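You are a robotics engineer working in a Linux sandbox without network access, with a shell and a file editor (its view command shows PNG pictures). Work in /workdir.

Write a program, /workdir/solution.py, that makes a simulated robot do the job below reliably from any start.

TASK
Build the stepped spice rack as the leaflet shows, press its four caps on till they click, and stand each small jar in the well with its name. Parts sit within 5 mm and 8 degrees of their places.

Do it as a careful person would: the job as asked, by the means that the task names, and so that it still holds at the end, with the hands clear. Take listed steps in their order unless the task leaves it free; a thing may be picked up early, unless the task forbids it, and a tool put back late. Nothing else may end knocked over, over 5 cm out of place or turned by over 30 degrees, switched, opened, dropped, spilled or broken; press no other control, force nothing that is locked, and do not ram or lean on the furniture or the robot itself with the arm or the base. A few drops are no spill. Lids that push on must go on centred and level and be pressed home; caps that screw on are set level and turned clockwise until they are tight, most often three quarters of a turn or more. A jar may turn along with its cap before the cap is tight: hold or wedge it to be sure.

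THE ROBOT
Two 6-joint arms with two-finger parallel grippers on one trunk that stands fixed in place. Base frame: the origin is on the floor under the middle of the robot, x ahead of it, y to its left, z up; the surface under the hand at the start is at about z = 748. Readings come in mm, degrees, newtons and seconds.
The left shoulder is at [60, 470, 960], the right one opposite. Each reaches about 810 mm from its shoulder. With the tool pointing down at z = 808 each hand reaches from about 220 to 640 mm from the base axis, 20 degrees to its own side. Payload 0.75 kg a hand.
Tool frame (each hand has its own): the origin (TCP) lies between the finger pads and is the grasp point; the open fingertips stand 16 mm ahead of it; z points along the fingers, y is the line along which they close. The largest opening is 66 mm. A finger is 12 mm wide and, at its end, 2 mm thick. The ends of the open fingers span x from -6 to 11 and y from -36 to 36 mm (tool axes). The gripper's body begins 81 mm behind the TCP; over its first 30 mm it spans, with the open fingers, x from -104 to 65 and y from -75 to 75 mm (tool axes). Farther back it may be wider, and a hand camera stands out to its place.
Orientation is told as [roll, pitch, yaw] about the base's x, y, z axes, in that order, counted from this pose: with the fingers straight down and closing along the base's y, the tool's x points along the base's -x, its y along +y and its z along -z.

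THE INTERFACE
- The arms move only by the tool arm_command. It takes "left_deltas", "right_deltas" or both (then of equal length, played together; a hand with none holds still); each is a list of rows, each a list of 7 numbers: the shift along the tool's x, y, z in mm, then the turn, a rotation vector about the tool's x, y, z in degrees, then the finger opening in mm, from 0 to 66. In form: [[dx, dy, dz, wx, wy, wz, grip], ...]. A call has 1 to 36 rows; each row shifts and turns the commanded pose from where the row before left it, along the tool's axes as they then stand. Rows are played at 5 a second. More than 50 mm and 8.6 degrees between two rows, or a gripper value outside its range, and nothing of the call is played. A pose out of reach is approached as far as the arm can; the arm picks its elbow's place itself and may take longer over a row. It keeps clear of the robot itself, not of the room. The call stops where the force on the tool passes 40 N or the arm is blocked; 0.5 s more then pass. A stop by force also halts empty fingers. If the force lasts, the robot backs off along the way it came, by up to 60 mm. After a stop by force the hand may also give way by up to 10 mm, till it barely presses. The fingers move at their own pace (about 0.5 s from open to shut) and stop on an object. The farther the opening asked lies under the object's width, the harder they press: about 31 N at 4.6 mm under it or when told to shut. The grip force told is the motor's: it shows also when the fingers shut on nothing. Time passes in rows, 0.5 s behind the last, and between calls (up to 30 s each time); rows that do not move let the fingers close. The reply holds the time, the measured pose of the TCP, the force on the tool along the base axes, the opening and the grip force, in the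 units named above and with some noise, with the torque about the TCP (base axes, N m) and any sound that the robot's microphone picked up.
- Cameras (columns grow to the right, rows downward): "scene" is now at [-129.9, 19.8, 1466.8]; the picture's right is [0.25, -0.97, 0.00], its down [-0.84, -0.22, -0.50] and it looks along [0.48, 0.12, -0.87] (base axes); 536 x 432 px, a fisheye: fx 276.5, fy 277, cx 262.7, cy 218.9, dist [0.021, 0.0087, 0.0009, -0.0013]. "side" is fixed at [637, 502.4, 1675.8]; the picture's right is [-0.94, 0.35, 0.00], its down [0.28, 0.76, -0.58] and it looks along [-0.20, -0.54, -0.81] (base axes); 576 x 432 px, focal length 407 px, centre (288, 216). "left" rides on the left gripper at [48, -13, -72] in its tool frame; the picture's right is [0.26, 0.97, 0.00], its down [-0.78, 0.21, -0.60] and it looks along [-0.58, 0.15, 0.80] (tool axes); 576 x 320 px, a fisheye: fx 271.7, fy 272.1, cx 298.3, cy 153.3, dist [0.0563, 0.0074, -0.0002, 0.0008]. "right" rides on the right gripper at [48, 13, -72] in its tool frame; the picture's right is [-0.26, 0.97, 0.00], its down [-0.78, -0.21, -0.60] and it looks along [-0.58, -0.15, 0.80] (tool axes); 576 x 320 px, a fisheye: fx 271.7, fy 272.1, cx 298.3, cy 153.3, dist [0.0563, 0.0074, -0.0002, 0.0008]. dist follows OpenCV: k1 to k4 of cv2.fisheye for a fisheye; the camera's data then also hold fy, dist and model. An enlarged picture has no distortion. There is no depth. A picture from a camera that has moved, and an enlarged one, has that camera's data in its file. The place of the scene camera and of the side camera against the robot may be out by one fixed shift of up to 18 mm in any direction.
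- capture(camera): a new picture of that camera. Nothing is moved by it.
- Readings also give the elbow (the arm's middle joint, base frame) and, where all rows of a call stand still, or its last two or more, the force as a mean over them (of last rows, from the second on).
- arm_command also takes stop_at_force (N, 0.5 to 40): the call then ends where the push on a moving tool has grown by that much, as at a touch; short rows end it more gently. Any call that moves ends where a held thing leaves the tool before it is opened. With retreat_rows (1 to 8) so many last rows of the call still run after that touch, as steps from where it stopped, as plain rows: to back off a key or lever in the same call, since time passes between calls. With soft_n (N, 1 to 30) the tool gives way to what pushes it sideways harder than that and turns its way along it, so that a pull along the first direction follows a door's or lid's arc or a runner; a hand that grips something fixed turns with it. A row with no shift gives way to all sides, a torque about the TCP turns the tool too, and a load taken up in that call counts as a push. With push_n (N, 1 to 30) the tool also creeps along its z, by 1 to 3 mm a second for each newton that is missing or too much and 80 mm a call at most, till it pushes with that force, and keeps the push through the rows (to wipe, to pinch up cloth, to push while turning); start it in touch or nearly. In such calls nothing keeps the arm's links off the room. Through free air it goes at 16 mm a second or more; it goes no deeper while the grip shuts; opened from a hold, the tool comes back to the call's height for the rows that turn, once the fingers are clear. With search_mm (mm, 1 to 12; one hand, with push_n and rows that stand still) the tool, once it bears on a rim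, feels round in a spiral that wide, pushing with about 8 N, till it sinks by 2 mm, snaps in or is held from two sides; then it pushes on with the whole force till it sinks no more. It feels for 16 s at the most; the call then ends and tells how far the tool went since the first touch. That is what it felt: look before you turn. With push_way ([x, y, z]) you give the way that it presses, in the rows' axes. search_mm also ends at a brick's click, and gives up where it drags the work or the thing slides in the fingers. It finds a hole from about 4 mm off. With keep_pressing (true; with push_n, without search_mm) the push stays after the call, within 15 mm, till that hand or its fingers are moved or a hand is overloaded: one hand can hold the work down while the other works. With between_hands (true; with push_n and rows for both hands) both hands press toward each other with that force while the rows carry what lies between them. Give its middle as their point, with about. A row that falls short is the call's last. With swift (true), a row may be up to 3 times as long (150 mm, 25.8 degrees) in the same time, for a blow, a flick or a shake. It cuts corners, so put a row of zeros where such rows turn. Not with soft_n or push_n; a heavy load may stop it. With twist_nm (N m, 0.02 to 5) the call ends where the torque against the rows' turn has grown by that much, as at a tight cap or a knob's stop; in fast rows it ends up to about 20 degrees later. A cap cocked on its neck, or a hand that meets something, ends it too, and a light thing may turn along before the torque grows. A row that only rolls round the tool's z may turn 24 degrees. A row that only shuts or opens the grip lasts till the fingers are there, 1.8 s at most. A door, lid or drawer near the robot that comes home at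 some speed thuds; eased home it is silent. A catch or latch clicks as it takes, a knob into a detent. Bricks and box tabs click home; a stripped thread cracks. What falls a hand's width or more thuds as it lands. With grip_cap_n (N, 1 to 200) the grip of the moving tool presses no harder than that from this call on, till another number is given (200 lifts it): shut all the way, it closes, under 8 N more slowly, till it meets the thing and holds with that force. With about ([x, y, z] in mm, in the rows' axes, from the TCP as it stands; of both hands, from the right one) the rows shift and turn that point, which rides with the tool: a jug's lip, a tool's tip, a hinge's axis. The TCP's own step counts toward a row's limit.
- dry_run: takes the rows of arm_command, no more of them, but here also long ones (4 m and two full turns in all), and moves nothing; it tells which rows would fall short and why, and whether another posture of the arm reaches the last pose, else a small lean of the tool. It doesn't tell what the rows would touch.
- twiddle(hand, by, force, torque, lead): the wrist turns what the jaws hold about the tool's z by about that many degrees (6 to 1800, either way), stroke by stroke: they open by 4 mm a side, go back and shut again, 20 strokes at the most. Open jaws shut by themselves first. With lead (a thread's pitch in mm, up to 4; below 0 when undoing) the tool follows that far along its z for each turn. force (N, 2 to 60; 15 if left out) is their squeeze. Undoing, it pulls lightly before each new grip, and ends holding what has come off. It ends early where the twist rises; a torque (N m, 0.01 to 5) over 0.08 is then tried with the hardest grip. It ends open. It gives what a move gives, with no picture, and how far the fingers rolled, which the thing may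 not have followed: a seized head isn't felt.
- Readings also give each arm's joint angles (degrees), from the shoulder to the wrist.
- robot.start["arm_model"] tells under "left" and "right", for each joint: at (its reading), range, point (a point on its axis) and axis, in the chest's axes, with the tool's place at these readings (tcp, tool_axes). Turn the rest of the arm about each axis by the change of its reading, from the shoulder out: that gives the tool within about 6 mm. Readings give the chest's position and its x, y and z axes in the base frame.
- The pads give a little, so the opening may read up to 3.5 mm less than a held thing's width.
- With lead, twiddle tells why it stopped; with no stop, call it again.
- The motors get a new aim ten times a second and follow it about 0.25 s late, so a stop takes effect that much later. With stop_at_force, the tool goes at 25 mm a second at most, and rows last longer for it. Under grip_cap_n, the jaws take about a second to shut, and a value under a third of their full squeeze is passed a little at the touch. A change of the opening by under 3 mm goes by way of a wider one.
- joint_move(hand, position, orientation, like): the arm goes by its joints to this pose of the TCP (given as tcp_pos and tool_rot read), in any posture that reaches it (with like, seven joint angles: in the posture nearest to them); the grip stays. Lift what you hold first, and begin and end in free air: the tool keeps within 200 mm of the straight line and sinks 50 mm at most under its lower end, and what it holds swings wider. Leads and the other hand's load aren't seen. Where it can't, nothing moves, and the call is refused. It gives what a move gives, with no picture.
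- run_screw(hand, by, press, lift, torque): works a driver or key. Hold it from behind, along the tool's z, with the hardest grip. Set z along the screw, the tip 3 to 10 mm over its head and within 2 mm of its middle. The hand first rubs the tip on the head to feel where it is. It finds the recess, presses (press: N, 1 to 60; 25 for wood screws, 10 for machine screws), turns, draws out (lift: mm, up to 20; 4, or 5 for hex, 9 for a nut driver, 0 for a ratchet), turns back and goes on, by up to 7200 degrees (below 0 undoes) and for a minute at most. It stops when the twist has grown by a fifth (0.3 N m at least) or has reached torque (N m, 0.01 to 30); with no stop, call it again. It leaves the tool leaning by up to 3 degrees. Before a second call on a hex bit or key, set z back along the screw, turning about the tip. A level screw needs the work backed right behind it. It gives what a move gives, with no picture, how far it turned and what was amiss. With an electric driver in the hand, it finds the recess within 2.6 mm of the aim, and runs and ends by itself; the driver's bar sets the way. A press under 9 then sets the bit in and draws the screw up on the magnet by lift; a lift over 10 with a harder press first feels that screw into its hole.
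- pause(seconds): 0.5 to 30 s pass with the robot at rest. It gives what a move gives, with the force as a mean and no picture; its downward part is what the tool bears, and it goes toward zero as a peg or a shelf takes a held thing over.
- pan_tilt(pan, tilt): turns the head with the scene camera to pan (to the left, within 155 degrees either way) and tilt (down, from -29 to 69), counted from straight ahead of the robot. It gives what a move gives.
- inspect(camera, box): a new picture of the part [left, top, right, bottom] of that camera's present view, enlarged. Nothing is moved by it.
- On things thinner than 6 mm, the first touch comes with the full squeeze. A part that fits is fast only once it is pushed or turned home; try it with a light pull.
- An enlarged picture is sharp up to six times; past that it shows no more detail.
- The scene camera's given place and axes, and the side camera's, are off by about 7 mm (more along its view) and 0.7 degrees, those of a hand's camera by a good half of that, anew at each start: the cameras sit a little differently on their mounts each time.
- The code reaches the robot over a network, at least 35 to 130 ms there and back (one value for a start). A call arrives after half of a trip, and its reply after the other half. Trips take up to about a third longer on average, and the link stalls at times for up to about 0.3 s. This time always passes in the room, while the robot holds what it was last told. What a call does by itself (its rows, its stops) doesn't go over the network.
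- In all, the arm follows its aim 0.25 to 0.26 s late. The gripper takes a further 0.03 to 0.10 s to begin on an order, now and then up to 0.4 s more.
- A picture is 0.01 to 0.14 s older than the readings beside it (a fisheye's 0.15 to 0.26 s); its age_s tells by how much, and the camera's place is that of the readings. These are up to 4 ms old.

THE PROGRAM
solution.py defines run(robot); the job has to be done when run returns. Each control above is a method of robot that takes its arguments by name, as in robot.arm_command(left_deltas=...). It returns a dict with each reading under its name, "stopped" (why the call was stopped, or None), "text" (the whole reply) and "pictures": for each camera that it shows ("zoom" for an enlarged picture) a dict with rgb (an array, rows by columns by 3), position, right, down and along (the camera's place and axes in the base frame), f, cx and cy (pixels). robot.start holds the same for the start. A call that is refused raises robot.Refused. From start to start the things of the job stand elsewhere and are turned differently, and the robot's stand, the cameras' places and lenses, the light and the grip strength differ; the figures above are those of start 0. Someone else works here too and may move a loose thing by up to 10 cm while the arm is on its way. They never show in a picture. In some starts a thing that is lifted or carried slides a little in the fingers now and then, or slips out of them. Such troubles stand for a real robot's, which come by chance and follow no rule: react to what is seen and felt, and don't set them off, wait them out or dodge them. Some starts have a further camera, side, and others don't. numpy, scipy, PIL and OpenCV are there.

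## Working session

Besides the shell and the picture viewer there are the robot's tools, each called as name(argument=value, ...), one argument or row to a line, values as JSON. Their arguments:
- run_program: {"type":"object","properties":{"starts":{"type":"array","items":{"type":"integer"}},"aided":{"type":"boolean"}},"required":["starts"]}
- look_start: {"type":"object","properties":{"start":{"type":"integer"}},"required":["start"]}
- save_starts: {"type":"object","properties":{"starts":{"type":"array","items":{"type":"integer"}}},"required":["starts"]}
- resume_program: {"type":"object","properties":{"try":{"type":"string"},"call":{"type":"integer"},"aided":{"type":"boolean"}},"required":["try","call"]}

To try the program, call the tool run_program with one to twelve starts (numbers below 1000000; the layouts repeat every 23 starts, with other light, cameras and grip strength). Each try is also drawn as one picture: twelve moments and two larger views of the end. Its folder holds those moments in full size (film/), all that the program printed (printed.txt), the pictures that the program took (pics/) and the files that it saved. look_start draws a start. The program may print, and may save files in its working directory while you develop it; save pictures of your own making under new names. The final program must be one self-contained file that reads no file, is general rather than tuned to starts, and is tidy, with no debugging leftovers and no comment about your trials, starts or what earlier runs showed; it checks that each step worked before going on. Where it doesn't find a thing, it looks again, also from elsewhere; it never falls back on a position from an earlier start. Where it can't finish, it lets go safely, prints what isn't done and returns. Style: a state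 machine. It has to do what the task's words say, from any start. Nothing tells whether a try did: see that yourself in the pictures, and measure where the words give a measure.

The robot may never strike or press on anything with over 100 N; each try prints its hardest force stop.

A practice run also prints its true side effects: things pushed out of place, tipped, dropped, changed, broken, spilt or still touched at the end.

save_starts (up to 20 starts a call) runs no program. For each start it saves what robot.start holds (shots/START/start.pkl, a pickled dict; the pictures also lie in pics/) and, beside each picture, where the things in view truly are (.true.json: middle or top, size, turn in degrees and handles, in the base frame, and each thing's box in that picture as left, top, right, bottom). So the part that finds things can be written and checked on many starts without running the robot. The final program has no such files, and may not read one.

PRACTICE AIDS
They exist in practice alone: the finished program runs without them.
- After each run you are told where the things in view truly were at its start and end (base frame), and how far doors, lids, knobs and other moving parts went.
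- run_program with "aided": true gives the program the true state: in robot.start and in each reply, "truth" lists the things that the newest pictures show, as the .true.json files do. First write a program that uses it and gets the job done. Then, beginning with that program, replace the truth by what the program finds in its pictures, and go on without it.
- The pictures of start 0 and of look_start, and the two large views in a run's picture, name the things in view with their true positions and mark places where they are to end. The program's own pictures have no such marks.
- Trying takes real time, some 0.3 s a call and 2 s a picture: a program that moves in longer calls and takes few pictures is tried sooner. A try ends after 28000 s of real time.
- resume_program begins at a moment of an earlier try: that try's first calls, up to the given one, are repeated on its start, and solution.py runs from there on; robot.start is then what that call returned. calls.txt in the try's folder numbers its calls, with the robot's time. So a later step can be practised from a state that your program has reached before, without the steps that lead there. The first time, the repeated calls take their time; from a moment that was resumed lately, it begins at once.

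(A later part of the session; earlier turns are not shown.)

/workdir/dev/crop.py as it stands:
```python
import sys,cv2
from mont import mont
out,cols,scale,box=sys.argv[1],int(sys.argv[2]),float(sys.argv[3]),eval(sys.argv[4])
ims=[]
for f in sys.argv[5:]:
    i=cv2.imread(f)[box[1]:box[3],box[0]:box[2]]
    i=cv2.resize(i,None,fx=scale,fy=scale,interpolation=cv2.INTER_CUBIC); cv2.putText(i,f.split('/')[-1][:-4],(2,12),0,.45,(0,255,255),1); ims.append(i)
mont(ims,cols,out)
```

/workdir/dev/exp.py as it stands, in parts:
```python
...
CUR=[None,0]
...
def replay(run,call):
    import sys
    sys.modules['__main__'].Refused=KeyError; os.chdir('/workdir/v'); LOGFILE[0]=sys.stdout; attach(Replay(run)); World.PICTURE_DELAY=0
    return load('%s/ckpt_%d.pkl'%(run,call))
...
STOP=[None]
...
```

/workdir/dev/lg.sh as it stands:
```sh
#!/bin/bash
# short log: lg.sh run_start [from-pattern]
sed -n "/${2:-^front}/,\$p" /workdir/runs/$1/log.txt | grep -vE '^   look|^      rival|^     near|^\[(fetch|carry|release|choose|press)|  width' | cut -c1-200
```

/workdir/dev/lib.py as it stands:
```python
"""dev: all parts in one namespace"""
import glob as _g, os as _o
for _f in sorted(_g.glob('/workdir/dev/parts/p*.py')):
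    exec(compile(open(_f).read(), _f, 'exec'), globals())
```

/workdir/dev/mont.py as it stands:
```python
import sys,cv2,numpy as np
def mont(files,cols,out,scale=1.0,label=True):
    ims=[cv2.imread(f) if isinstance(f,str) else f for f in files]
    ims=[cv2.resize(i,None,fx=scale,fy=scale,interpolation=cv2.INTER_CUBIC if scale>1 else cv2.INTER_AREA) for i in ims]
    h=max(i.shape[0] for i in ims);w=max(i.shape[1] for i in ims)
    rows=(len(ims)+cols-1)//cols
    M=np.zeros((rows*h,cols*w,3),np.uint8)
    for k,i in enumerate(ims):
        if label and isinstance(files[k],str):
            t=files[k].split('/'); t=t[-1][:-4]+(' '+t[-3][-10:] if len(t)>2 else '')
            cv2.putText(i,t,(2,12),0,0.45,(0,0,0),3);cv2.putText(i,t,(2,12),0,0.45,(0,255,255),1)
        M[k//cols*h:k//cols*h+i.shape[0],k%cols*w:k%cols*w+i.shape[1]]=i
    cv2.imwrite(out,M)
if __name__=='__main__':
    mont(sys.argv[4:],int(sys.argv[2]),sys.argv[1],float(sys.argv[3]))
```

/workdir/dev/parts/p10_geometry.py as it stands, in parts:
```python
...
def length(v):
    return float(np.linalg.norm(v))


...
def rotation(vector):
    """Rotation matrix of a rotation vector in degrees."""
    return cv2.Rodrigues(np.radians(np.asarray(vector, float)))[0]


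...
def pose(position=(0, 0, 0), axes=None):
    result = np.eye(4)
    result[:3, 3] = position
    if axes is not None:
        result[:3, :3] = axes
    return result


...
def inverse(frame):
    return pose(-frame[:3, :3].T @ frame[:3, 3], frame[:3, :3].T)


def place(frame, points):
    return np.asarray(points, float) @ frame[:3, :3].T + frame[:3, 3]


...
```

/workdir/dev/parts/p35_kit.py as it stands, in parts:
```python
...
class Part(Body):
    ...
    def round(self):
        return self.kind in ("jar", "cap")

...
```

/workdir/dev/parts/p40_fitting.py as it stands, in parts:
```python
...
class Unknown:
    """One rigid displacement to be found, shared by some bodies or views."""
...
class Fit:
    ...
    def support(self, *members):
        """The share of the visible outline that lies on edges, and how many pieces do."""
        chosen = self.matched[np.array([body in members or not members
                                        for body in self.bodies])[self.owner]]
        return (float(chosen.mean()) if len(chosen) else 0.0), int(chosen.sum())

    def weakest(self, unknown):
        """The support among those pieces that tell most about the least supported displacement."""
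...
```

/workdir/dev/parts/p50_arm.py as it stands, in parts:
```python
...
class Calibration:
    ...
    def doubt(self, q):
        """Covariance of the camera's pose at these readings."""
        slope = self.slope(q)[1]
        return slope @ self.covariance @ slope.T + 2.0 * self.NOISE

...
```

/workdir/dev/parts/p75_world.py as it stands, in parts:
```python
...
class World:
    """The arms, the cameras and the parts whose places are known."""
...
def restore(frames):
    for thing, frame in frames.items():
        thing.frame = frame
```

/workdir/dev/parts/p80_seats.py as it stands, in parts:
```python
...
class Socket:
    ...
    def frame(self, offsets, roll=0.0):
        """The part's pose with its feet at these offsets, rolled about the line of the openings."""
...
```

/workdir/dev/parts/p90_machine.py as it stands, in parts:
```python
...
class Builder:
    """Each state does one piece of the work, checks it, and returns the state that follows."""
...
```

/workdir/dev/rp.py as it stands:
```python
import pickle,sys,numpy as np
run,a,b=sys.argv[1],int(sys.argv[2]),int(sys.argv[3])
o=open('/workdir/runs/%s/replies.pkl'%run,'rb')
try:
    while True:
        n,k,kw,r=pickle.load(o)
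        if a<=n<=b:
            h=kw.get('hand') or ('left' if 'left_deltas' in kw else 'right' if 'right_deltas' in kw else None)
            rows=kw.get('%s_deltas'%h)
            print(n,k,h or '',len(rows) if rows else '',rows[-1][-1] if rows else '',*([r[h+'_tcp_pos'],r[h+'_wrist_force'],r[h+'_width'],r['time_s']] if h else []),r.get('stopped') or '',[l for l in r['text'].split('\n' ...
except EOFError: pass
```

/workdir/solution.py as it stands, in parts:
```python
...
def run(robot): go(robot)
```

```bash
cd /workdir; for s in 52 61; do echo == $s; dev/lg.sh 025_start$s | grep -E '^STEP|^\[(insert|recover|search|lose|draw|make|finish|inspect)|IN\?|pop|STOP|BUMP|ASIDE' | cut -c1-110 | awk '/^\[insert/{next} {print}' | sed 's/grasp.*tilt/tilt/' ; done
```

```text
== 52
STEP left side cost 5.0 [('left', 482.0, 229.0)] tilt 0
  IN? True [[-1.3, -0.8, 7.1], [-1.2, -0.7, 1.5]]
STEP right side cost 10.4 [('right', 486.0, -61.0)] tilt 10
  IN? True [[0.9, 0.8, 10.4], [0.9, 0.8, 8.9]]
  IN? True [[1.8, 0.9, 10.3], [1.8, 0.7, 9.2]]
  IN? True [[-0.7, 1.0, 9.3], [-0.7, 0.8, 9.9]]
  IN? True [[-0.5, 0.9, 8.7], [-0.5, 0.8, 8.2]]
STEP light shelf cost 5.1 [('left', 444.0, 85.0)] tilt 10
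  IN? True [[0.1, 0.6, 16.2], [-0.2, 0.9, 16.0]]
STEP dark shelf cost 5.7 [('left', 507.0, 86.0)] tilt 10
  IN? True [[-0.5, 0.5, 16.4], [-0.8, 1.0, 15.3]]
STEP left cap of the light shelf cost 6.8 [('left', 441.0, 230.0)] tilt 30
  IN? True [[1.2, 0.3, 1.0]]
STEP right cap of the light shelf cost 5.4 [('right', 445.0, -60.0)] tilt 10
  IN? True [[0.3, 0.2, 1.4]]
STEP left cap of the dark shelf cost 13.6 [('right', 275.0, -3.0), ('left', 504.0, 231.0)] grasp [ 0.  0. 23.]
STEP left cap of the dark shelf cost 6.7 [('left', 504.0, 231.0)] tilt 10
  IN? True [[-0.7, 0.3, 0.8]]
STEP right cap of the dark shelf cost 13.4 [('right', 509.0, -59.0)] tilt 45
  IN? True [[3.2, 1.2, 11.3]]
  IN? True [[2.3, 1.6, 11.1]]
   TEXT heard: pop
  IN? True [[-0.3, 1.4, 9.1]]
   TEXT heard: pop
  IN? False [[-1.9, 0.9, 3.5]]
PRESS right cap of the dark shelf right 0.6 {'snap': 5, 'pop': 2}
STEP rail cost 6.7 [('left', 550.0, 87.0)] tilt 40
   TEXT heard: pop
  IN? True [[-0.3, 0.0, 3.1], [-0.6, 0.5, 0.5]]
STEP rose jar cost 5.5 [('right', 509.0, -16.0)] tilt 30
[lose call 317 t 663 cpu 246 real 2030]
[search call 317 t 663 cpu 246 real 2030]
STEP rose jar cost 5.5 [('right', 510.0, -16.0)] tilt 30
   TEXT heard: pop
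  IN? True [[0.6, -0.3, 0.0]]
STEP sumac jar cost 7.2 [('right', 509.0, 35.0)] tilt 40
  IN? True [[1.8, 1.6, -0.0]]
STEP curry jar cost 11.7 [('right', 325.0, -77.0), ('left', 507.0, 88.0)] tilt 20
STEP curry jar cost 5.2 [('left', 507.0, 88.0)] tilt 20
  IN? True [[-0.9, -1.1, 0.7]]
STEP poppy jar cost 18.9 [('right', 361.0, -152.0), ('left', 505.0, 138.0)] tilt 60
STEP poppy jar cost 7.0 [('left', 505.0, 138.0)] tilt 60
  IN? True [[-2.0, 2.3, 0.1]]
STEP cinnamon jar cost 13.0 [('right', 359.0, 48.0), ('left', 505.0, 186.0)] tilt 0
STEP cinnamon jar cost 5.0 [('left', 505.0, 186.0)] tilt 0
  IN? True [[1.9, -1.1, 1.1]]
STEP pepper jar cost 5.2 [('right', 445.0, -17.0)] tilt 20
  IN? True [[0.3, 0.4, 0.7]]
STEP turmeric jar cost 5.4 [('right', 446.0, 34.0)] tilt 30
  IN? True [[0.0, 1.0, 0.2]]
STEP dill jar cost 7.5 [('right', 444.0, 86.0)] tilt 40
  IN? True [[1.5, 1.0, 0.1]]
STEP paprika jar cost 14.7 [('right', 279.0, 22.0), ('left', 443.0, 137.0)] tilt 60
STEP paprika jar cost 7.5 [('left', 443.0, 137.0)] tilt 60
  IN? True [[1.5, -0.1, 2.0]]
STEP salt jar cost 5.2 [('left', 443.0, 186.0)] tilt 20
  IN? True [[-1.4, 0.4, 0.7]]
[inspect call 544 t 1216 cpu 413 real 3384]
[finish call 546 t 1224 cpu 416 real 3397]
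== 61
[draw_near call 48 t 141 cpu 234 real 943]
[draw_near call 58 t 192 cpu 237 real 1010]
[draw_near call 67 t 205 cpu 241 real 1044]
[draw_near call 76 t 219 cpu 244 real 1076]
[draw_near call 85 t 231 cpu 246 real 1104]
[draw_near call 94 t 244 cpu 248 real 1134]
STEP left side cost 5.7 [('right', 447.0, -64.0)] tilt 0
  IN? True [[0.2, -0.1, 7.7], [0.2, -0.2, 8.1]]
STEP right side cost 5.6 [('left', 476.0, 224.0)] tilt 0
  IN? True [[1.2, 0.9, 5.5], [1.3, -0.5, 3.5]]
STEP light shelf cost 5.8 [('left', 504.0, 76.0)] tilt 0
  IN? True [[-0.7, -0.7, 21.4], [-0.1, 0.1, 14.2]]
  IN? True [[0.6, -0.8, 17.4], [1.2, -0.1, 15.5]]
STEP dark shelf cost 5.0 [('left', 440.0, 82.0)] tilt 0
  IN? True [[0.7, 0.5, 16.2], [0.2, 1.1, 15.2]]
STEP left cap of the light shelf cost 5.8 [('right', 489.0, -69.0)] tilt 20
  IN? True [[0.3, -0.8, -0.4]]
STEP right cap of the light shelf cost 5.4 [('left', 518.0, 220.0)] tilt 0
  IN? True [[0.5, 0.6, 0.2]]
STEP left cap of the dark shelf cost 5.4 [('right', 427.0, -61.0)] tilt 10
  IN? True [[-0.8, -0.3, 0.9]]
STEP right cap of the dark shelf cost 11.8 [('right', 276.0, 8.0), ('left', 455.0, 226.0)] grasp [ 2.  0. 23.]
STEP right cap of the dark shelf cost 5.4 [('left', 455.0, 226.0)] tilt 0
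  IN? True [[1.4, -0.1, -0.7]]
STEP rail cost 6.8 [('left', 397.0, 87.0)] tilt 40
  IN? True [[0.3, -0.3, 3.6], [0.6, 0.1, 1.9]]
STEP rose jar cost 11.9 [('right', 301.0, 58.0), ('left', 451.0, 184.0)] tilt 0
STEP rose jar cost 5.0 [('left', 451.0, 184.0)] tilt 0
  IN? True [[1.0, -0.8, 0.6]]
STEP sumac jar cost 9.2 [('right', 445.0, 132.0)] tilt 50
  IN? True [[-0.5, -2.4, -0.1]]
STEP curry jar cost 5.9 [('right', 440.0, 84.0)] tilt 40
  IN? True [[-1.7, -3.7, -0.5]]
STEP poppy jar cost 5.4 [('right', 435.0, 31.0)] tilt 30
  IN? True [[0.9, -1.3, 0.6]]
STEP cinnamon jar cost 5.2 [('right', 430.0, -19.0)] tilt 20
  IN? True [[-0.5, -0.5, -0.2]]
STEP pepper jar cost 11.9 [('right', 301.0, 58.0), ('left', 516.0, 177.0)] tilt 0
STEP pepper jar cost 5.0 [('left', 516.0, 177.0)] tilt 0
[lose call 440 t 972 cpu 403 real 2721]
[search call 440 t 972 cpu 403 real 2721]
STEP pepper jar cost 5.0 [('left', 514.0, 178.0)] tilt 10
  IN? True [[0.6, 0.0, 0.7]]
STEP turmeric jar cost 24.8 [('right', 416.0, -262.0), ('right', 306.0, 88.0), ('left', 509.0, 127.0)] grasp [
STEP turmeric jar cost 13.4 [('right', 306.0, 88.0), ('left', 509.0, 127.0)] tilt 0
STEP turmeric jar cost 5.5 [('left', 509.0, 127.0)] tilt 0
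  IN? True [[0.1, -0.6, 0.3]]
STEP dill jar cost 8.9 [('left', 504.0, 76.0)] tilt 30
  IN? True [[1.2, -1.0, 1.3]]
STEP paprika jar cost 10.8 [('right', 498.0, 23.0)] tilt 50
  IN? True [[-0.6, 2.8, 1.1]]
STEP salt jar cost 6.1 [('right', 493.0, -22.0)] tilt 40
  IN? True [[-4.3, -7.4, 7.3]]
  IN? True [[-1.5, -1.6, 0.4]]
[inspect call 573 t 1327 cpu 529 real 3591]
[finish call 575 t 1336 cpu 532 real 3607]
```

```bash
cd /workdir; grep -n -B14 -A3 'STOP' runs/025_start48/log.txt | grep -v rival | cut -c1-200; sed -n '/^STEP right side/,/^STEP light/p' runs/025_start48/log.txt | cut -c1-210 | tail -22
```

```text
268-   look 64 sup 0.72 653 | dark shelf 0.92 284 w0.49 (0 0.1 0 0.9 0.1 0.1) | plinth 0.55 229 w0.38 (1.4 0.7 0 0 0 0.6) | side 0.43 23 w0.25 (0.9 -0.4 0 -0.1 0 0.1) | side 0.42 25 w0.36 (0.6 0 0 -0.
269-  IN? True [[-0.0, -2.5, 16.5], [-5.1, -2.4, 11.4]]
270-[insert call 277 t 635 cpu 390 real 2408]
271-[recover call 277 t 635 cpu 390 real 2408]
272-  rack [(0.75, [-0.1, -0.2, -0.1]), (0.58, [-9.8, -2.9, -3.9]), (0.58, [-9.8, -2.9, -3.9])]
273-[carry call 280 t 638 cpu 393 real 2422]
274:   STOP arm_command stopped in row 6 (left hand): the force on the tool passed its limit at 40 N (the readings are from after the stop); the commanded pose is now the measured one
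275-  BUMPED stopped in row 6 (left hand): the force on the tool passed its limit at 40 N (the readings are from after the stop); the commanded pose is now the measured one
276-[recover call 281 t 644 cpu 395 real 2445]
277-  rack [(0.56, [-3.4, 0.9, 1.3]), (0.54, [-5.2, 23.7, 1.4]), (0.5, [-4.0, 10.9, 1.5])]
   look 38 sup 0.94 130 | side 0.96 54 w0.83 (-0.3 -1.1 0.1 0 0 0.4) | cam (-0.1 -0.2 -0.5 -0.1 0 0)
  before closing [ 1.17 -1.1  -0.08  0.07 -0.09  0.34]
  width 9.1
[carry call 159 t 370 cpu 279 real 1497]
[insert call 160 t 375 cpu 280 real 1508]
      rival 2.13 0.84 73 w0.72 z804.8 ev 104
   look 39 sup 0.83 265 | side 0.84 73 w0.72 (-0.4 0.9 -0.5 -0.1 1.3 -0.5) | plinth 0.84 90 w0.68 (0.1 0 0 0 0 0.1) | cam (0.9 0.6 0.1 0 0.3 -0.1)
  hover miss 1 [[-0.4, 0.6, -1.8], [-0.4, 0.5, -1.4]]
  felt [[0.9, -0.0, 7.7], [0.9, 0.2, 6.8]]
      rival 2.28 0.92 57 w0.73 z774.8 ev 96
   look 40 sup 0.89 223 | side 0.92 57 w0.73 (0.2 -0.1 -0.1 -0.3 0 -0.4) | plinth 0.90 92 w0.75 (0.7 -1.2 0 0 0 -0.1) | cam (0.4 -1.0 -0.1 0.1 0.2 -0.1)
  IN? True [[0.7, -0.5, 6.9], [0.7, 0.7, 6.6]]
  sunk [[1.7, 0.8, 4.1], [1.7, 1.1, 3.1]]
[check call 170 t 390 cpu 282 real 1556]
      rival 2.02 0.79 75 w0.59 z768.9 ev 123
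      rival 1.76 0.72 68 w0.47 z771.9 ev 101
      rival 1.68 0.69 68 w0.37 z773.2 ev 107
      rival 1.66 0.69 74 w0.35 z778.9 ev 115
   look 41 sup 0.84 313 | side 0.79 75 w0.59 (2.4 0.5 0.9 0.5 0.8 -0.3) | plinth 0.93 112 w0.80 (-0.2 0.5 0 0 0 -0.1) | cam (0.8 0.5 0.8 0.1 0.1 -0.1)
  STAYS [[1.9, 0.3, -0.2], [1.9, 0.9, 1.9]]
[choose call 172 t 390 cpu 286 real 1566]
STEP light shelf cost 5.8 [('left', 502.0, 20.0)] grasp [ 0. 58. 21.] tilt 10
```

```bash
cd /workdir; python dev/mont.py v/m.jpg 1 0.9 runs/025_start48/fit041.jpg runs/025_start48/fit047.jpg
```

```text
(no output)
```

View /workdir/v/m.jpg

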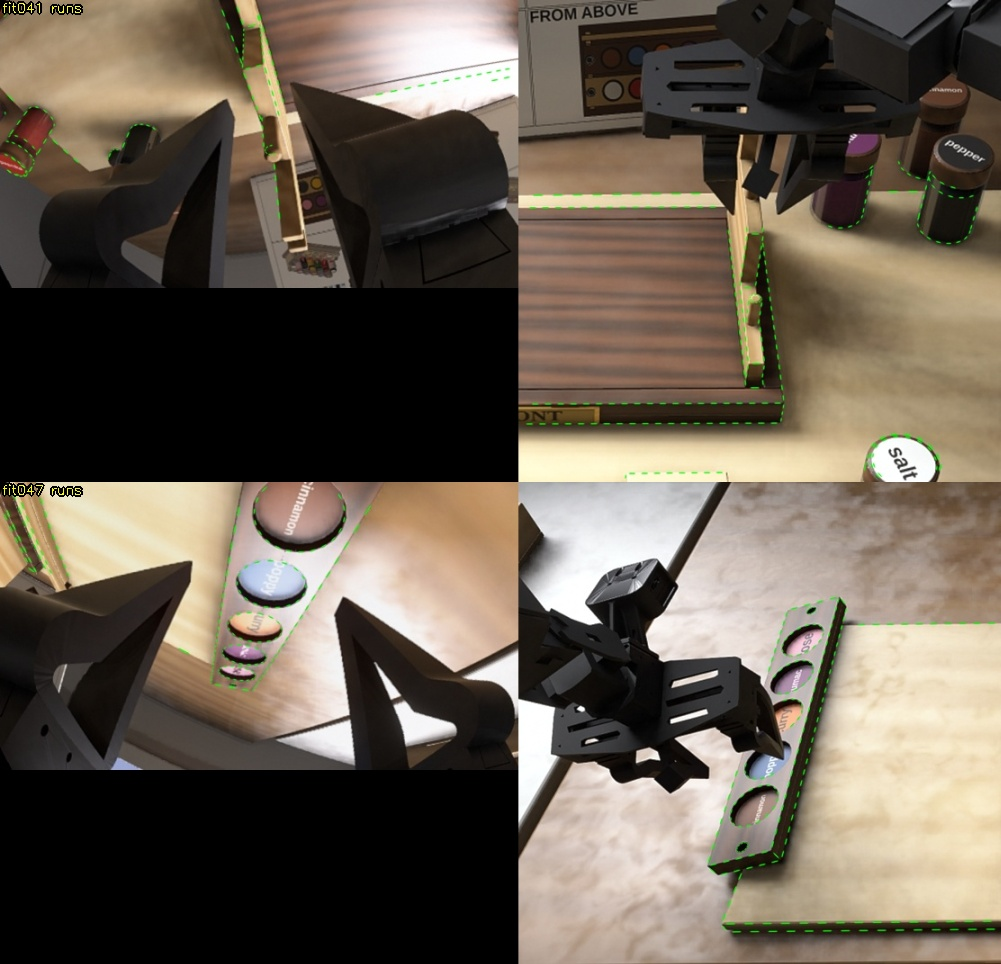

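```bash
cd /workdir; sed -n '/^STEP light shelf/,/^STEP dark/p' runs/025_start48/log.txt | grep -v rival | cut -c1-250 | tail -14; ls runs/025_start48/pics | sed -n '50,85p' | tr '\n' ' '; ls runs/025_start48/film | tr '\n' ' '; python dev/mont.py v/m.jpg 1 1.0 runs/025_start48/fit044.jpg runs/025_start48/fit046.jpg
```

```text
[carry call 180 t 413 cpu 288 real 1608]
[insert call 181 t 418 cpu 289 real 1619]
   look 44 sup 0.86 714 | light shelf 0.97 305 w0.80 (0.4 0.3 0.3 0.1 -0.1 0.2) | plinth 0.78 159 w0.71 (-0.9 0.8 0 0 0 0.2) | side 1.00 14 w1.00 (-0.3 0.6 0 -0.5 0 0.1) | side 0.57 46 w0.45 (-0.2 0.5 0 0.7 0 0.1) | cam (-1.3 0.5 1.2 0.2 -0.1 0)
  hover miss 1 [[0.3, -1.1, 0.2], [-0.4, -1.1, 1.1]]
  hover miss 1 [[0.1, -0.5, -0.6], [-0.1, -0.5, -0.2]]
  felt [[0.1, 0.4, 13.9], [0.0, 1.7, 13.9]]
   look 45 sup 0.83 687 | light shelf 0.98 307 w0.92 (-0.1 0.2 0.3 -0.2 0.1 0) | plinth 0.76 153 w0.75 (-0.1 0 0 0 0 -0.1) | side 1.00 7 w1.00 (0 0.2 0 0 0 0) | side 0.63 48 w0.43 (0.7 0.3 0 0.8 0 0.1) | cam (0.7 -0.4 -1.3 -0.1 -0.1 0)
  IN? True [[-0.5, 0.1, 12.9], [-1.0, 0.8, 14.2]]
  sunk [[1.8, -0.2, 0.8], [0.8, 0.6, 2.0]]
[check call 193 t 439 cpu 296 real 1684]
   look 46 sup 0.83 749 | light shelf 0.98 295 w0.95 (0.1 -0.5 2.3 -0.1 -4.5 -0.3) | plinth 0.79 211 w0.71 (0 -0.1 0 0 0 0) | side 0.90 18 w0.83 (0.6 0.3 0 0 0 0) | side 0.61 67 w0.45 (1.2 0.2 0 0.8 0 0.1) | cam (0.2 0.3 -0.1 0 0.1 0)
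  STAYS [[0.7, -0.9, 2.0], [-0.5, 0.0, 2.6]]
[choose call 195 t 439 cpu 299 real 1693]
STEP dark shelf cost 8.7 [('left', 565.0, 20.0)] grasp [-0. 81. 21.] tilt 20
044_right.png 047_right.json 047_right.png 049_right.json 049_right.png 052_right.json 052_right.png 054_right.json 054_right.png 057_right.json 057_right.png 061_right.json 061_right.png 064_right.json 064_right.png 066_right.json 066_right.png 071_right.json 071_right.png 076_right.json 076_right.png 080_left.json 080_left.png 081_zoom.json 081_zoom.png 088_zoom.json 088_zoom.png 090_left.json 090_left.png 091_zoom.json 091_zoom.png 098_zoom.json 098_zoom.png 100_left.json 100_left.png 101_zoom.json 00_0s.png 01_51s.png 02_94s.png 03_130s.png 04_201s.png 05_255s.png 06_334s.png 07_423s.png 08_530s.png 09_671s.png 10_906s.png 11_1065s.png 
```

View /workdir/v/m.jpg

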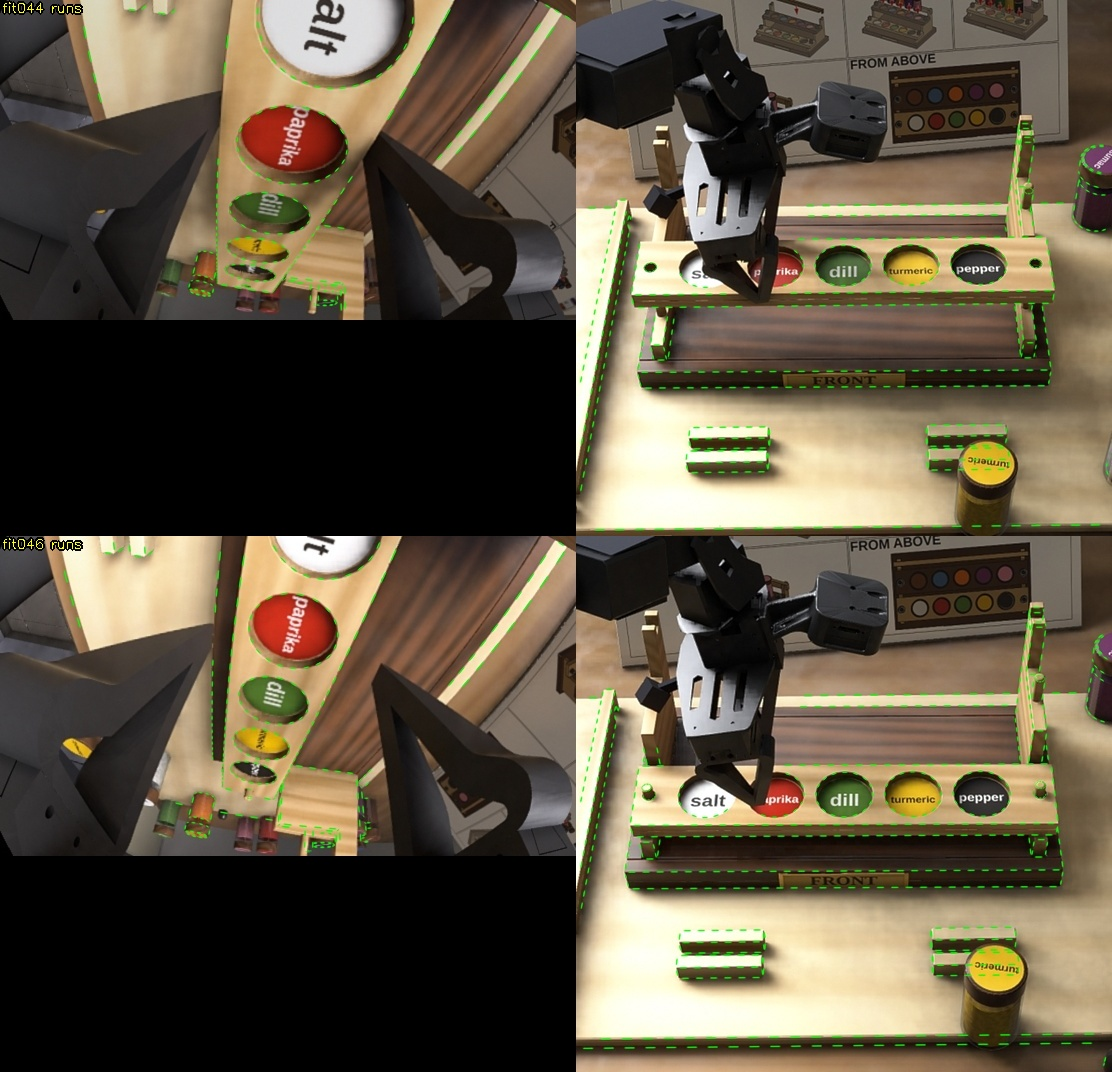

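```bash
cd /workdir/dev; cat > t30.py <<'E'
from exp import *
import exp,sys
B,name=replay('025_start48',int(sys.argv[1]))
W=B.world; fits=[]
def shown(self,fit): fits.append((fit,{b:b.frame for b in fit.bodies+fit.views},CUR[1]))
World.shown=shown
import lib; LOGFILE[0]=None
STOP[0]=lambda b,n: CUR[1]>=int(sys.argv[2])
Builder.checkpoint=lambda self,state: (_ for _ in ()).throw(SystemExit) if CUR[1]>=int(sys.argv[2]) else None
try: B.run(getattr(B,name))
except SystemExit: pass
side=B.seats[1].part; pl=W.one('plinth')
pickle.dump((fits,side,pl),open('/workdir/v/f48.pkl','wb'))
for fit,frames,call in fits:
    if side not in fit.bodies or length(frames[side][:3,3]-pl.position)>170: continue
    restore(frames); base=pl.frame@B.seats[1].frame
    out=[]
    for h in ((0,0),(12,0),(0,12),(6,0),(0,6),(12,12),(6,6)):
        restore(frames); side.frame=base@pose((0,0,np.mean(h)),rotation((0,-np.degrees((h[0]-h[1])/150),0)))
        u=Unknown(*side.doubt((2,1,1.5),(1.5,1.2,0.5)))
        f=Fit(fit.views,[side],[u],fit.bodies).run(1500)
        ft=place(inverse(base)@side.frame,((75,0,0),(-75,0,0)))
        out.append((round(f.support()[0],2),len(f.matched),round(f.weakest(u),2),h,round(ft[0,0]-75,1),ft[:,2].round(1).tolist()))
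    print(call,len(fit.views)); [print('   ',o) for o in sorted(out)[::-1][:4]]
E
ls ../runs/025_start48/ckpt* | sed 's/.*ckpt_//' | sort -n | tr '\n' ' '; python t30.py 150 195
```

```text
48.pkl 61.pkl 71.pkl 80.pkl 89.pkl 98.pkl 107.pkl 131.pkl 151.pkl 172.pkl 195.pkl 277.pkl 281.pkl 292.pkl 298.pkl 309.pkl 315.pkl 326.pkl 335.pkl 346.pkl 355.pkl 366.pkl 375.pkl 386.pkl 395.pkl 406.pkl 415.pkl 426.pkl 435.pkl 446.pkl 455.pkl Traceback (most recent call last):
  File "/workdir/dev/t30.py", line 3, in <module>
    B,name=replay('025_start48',int(sys.argv[1]))
           ~~~~~~^^^^^^^^^^^^^^^^^^^^^^^^^^^^^^^^
  File "/workdir/dev/exp.py", line 44, in replay
    return load('%s/ckpt_%d.pkl'%(run,call))
  File "/workdir/dev/exp.py", line 62, in load
    X,CUR[1],N[0]=pickle.load(open('/workdir/runs/'+path,'rb'))
                              ~~~~^^^^^^^^^^^^^^^^^^^^^^^^^^^^
FileNotFoundError: [Errno 2] No such file or directory: '/workdir/runs/025_start48/ckpt_150.pkl'
```

```bash
cd /workdir/dev; python t30.py 151 195 2>&1 | tail -50
```

```text
162 2
    (0.57, 70, 0.35, (0, 12), np.float64(1.5), [3.3, 11.8])
    (0.53, 91, 0.16, (12, 12), np.float64(3.3), [13.6, 7.4])
    (0.5, 74, 0.26, (6, 6), np.float64(4.8), [9.6, 4.1])
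    (0.49, 79, 0.27, (12, 0), np.float64(-2.0), [13.2, 1.3])
166 2
    (0.94, 64, 0.91, (12, 12), np.float64(0.7), [7.7, 6.8])
    (0.9, 63, 0.75, (0, 6), np.float64(0.6), [5.5, 6.4])
    (0.9, 62, 0.75, (6, 6), np.float64(0.7), [6.7, 6.5])
    (0.74, 69, 0.26, (12, 0), np.float64(4.2), [16.8, -2.2])
172 2
    (0.8, 98, 0.28, (6, 6), np.float64(4.8), [6.9, 0.5])
    (0.79, 95, 0.52, (0, 6), np.float64(1.3), [-1.0, 2.4])
    (0.79, 95, 0.52, (0, 0), np.float64(1.7), [-0.9, 2.0])
    (0.76, 99, 0.25, (12, 0), np.float64(6.9), [14.4, -4.8])
176 2
    (0.0, 0, 0.0, (12, 12), np.float64(0.0), [12.0, 12.0])
    (0.0, 0, 0.0, (12, 0), np.float64(-0.2), [12.0, 0.0])
    (0.0, 0, 0.0, (6, 6), np.float64(0.0), [6.0, 6.0])
    (0.0, 0, 0.0, (6, 0), np.float64(-0.1), [6.0, 0.0])
178 1
    (0.0, 0, 0.0, (12, 12), np.float64(0.0), [12.0, 12.0])
    (0.0, 0, 0.0, (12, 0), np.float64(-0.2), [12.0, 0.0])
    (0.0, 0, 0.0, (6, 6), np.float64(0.0), [6.0, 6.0])
    (0.0, 0, 0.0, (6, 0), np.float64(-0.1), [6.0, 0.0])
183 2
    (0.77, 86, 0.47, (6, 6), np.float64(3.4), [12.6, 2.5])
    (0.76, 86, 0.47, (6, 0), np.float64(4.2), [12.8, 1.7])
    (0.71, 86, 0.36, (12, 12), np.float64(-0.0), [10.7, 7.7])
    (0.71, 83, 0.41, (12, 0), np.float64(0.1), [14.5, -0.9])
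189 2
    (0.83, 72, 0.75, (6, 0), np.float64(3.2), [11.6, -0.3])
    (0.83, 72, 0.71, (12, 0), np.float64(3.2), [12.4, -0.3])
    (0.81, 72, 0.57, (6, 6), np.float64(2.5), [10.9, 0.6])
    (0.77, 73, 0.64, (0, 0), np.float64(3.1), [10.5, -0.1])
195 2
    (0.79, 113, 0.6, (6, 6), np.float64(2.3), [11.5, 0.9])
    (0.79, 112, 0.6, (6, 0), np.float64(2.6), [11.7, 0.6])
    (0.78, 114, 0.59, (12, 0), np.float64(2.7), [12.3, 0.4])
    (0.72, 107, 0.46, (0, 0), np.float64(0.9), [2.8, 1.5])
```

```bash
cd /workdir/dev; python rp.py 025_start48 162 172 | cut -c1-220; python crop.py ../v/m.jpg 2 1.0 0,0,576,536 ../runs/025_start48/pics/16[5-6]_*.png ../runs/025_start48/pics/17[1-2]_*.png 2>&1 | tail -1; ls ../runs/025_start48/pics | grep png | sed -n '50,75p' | tr '\n' ' '; python mont.py ../v/m.jpg 1 1.0 ../runs/025_start48/fit040.jpg ../runs/025_start48/fit041.jpg
```

```text
162 inspect     
163 joint_move right   [531.3, -104.1, 856.8] [18.3, 15.6, -3.0] 9.1 377.2  
164 arm_command right 31 0.0 [533.9, -104.7, 849.3] [-11.7, -7.5, 3.4] 9.1 384.3  
165 capture     
166 inspect     
167 arm_command right 3 0.0 [534.9, -104.2, 846.1] [6.7, 6.4, 12.2] 9.3 387.0  
168 arm_command right 1 0.0 [534.9, -104.2, 846.3] [-0.3, 0.1, -0.4] 9.3 387.8  
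169 arm_command right 1 26.0 [534.7, -104.4, 846.5] [-7.7, -6.2, -2.0] 26.2 388.7  
170 arm_command right 5 26.0 [534.3, -104.2, 879.2] [1.5, 1.3, -5.6] 26.2 390.3  
171 capture     
172 inspect     
TypeError: 'NoneType' object is not subscriptable
128_zoom.png 131_left.png 132_zoom.png 134_left.png 139_left.png 140_zoom.png 144_left.png 145_zoom.png 150_left.png 151_zoom.png 154_left.png 155_zoom.png 157_left.png 158_zoom.png 160_left.png 165_left.png 166_zoom.png 169_left.png 170_zoom.png 175_left.png 176_zoom.png 180_right.png 181_zoom.png 183_right.png 187_right.png 188_zoom.png 
```

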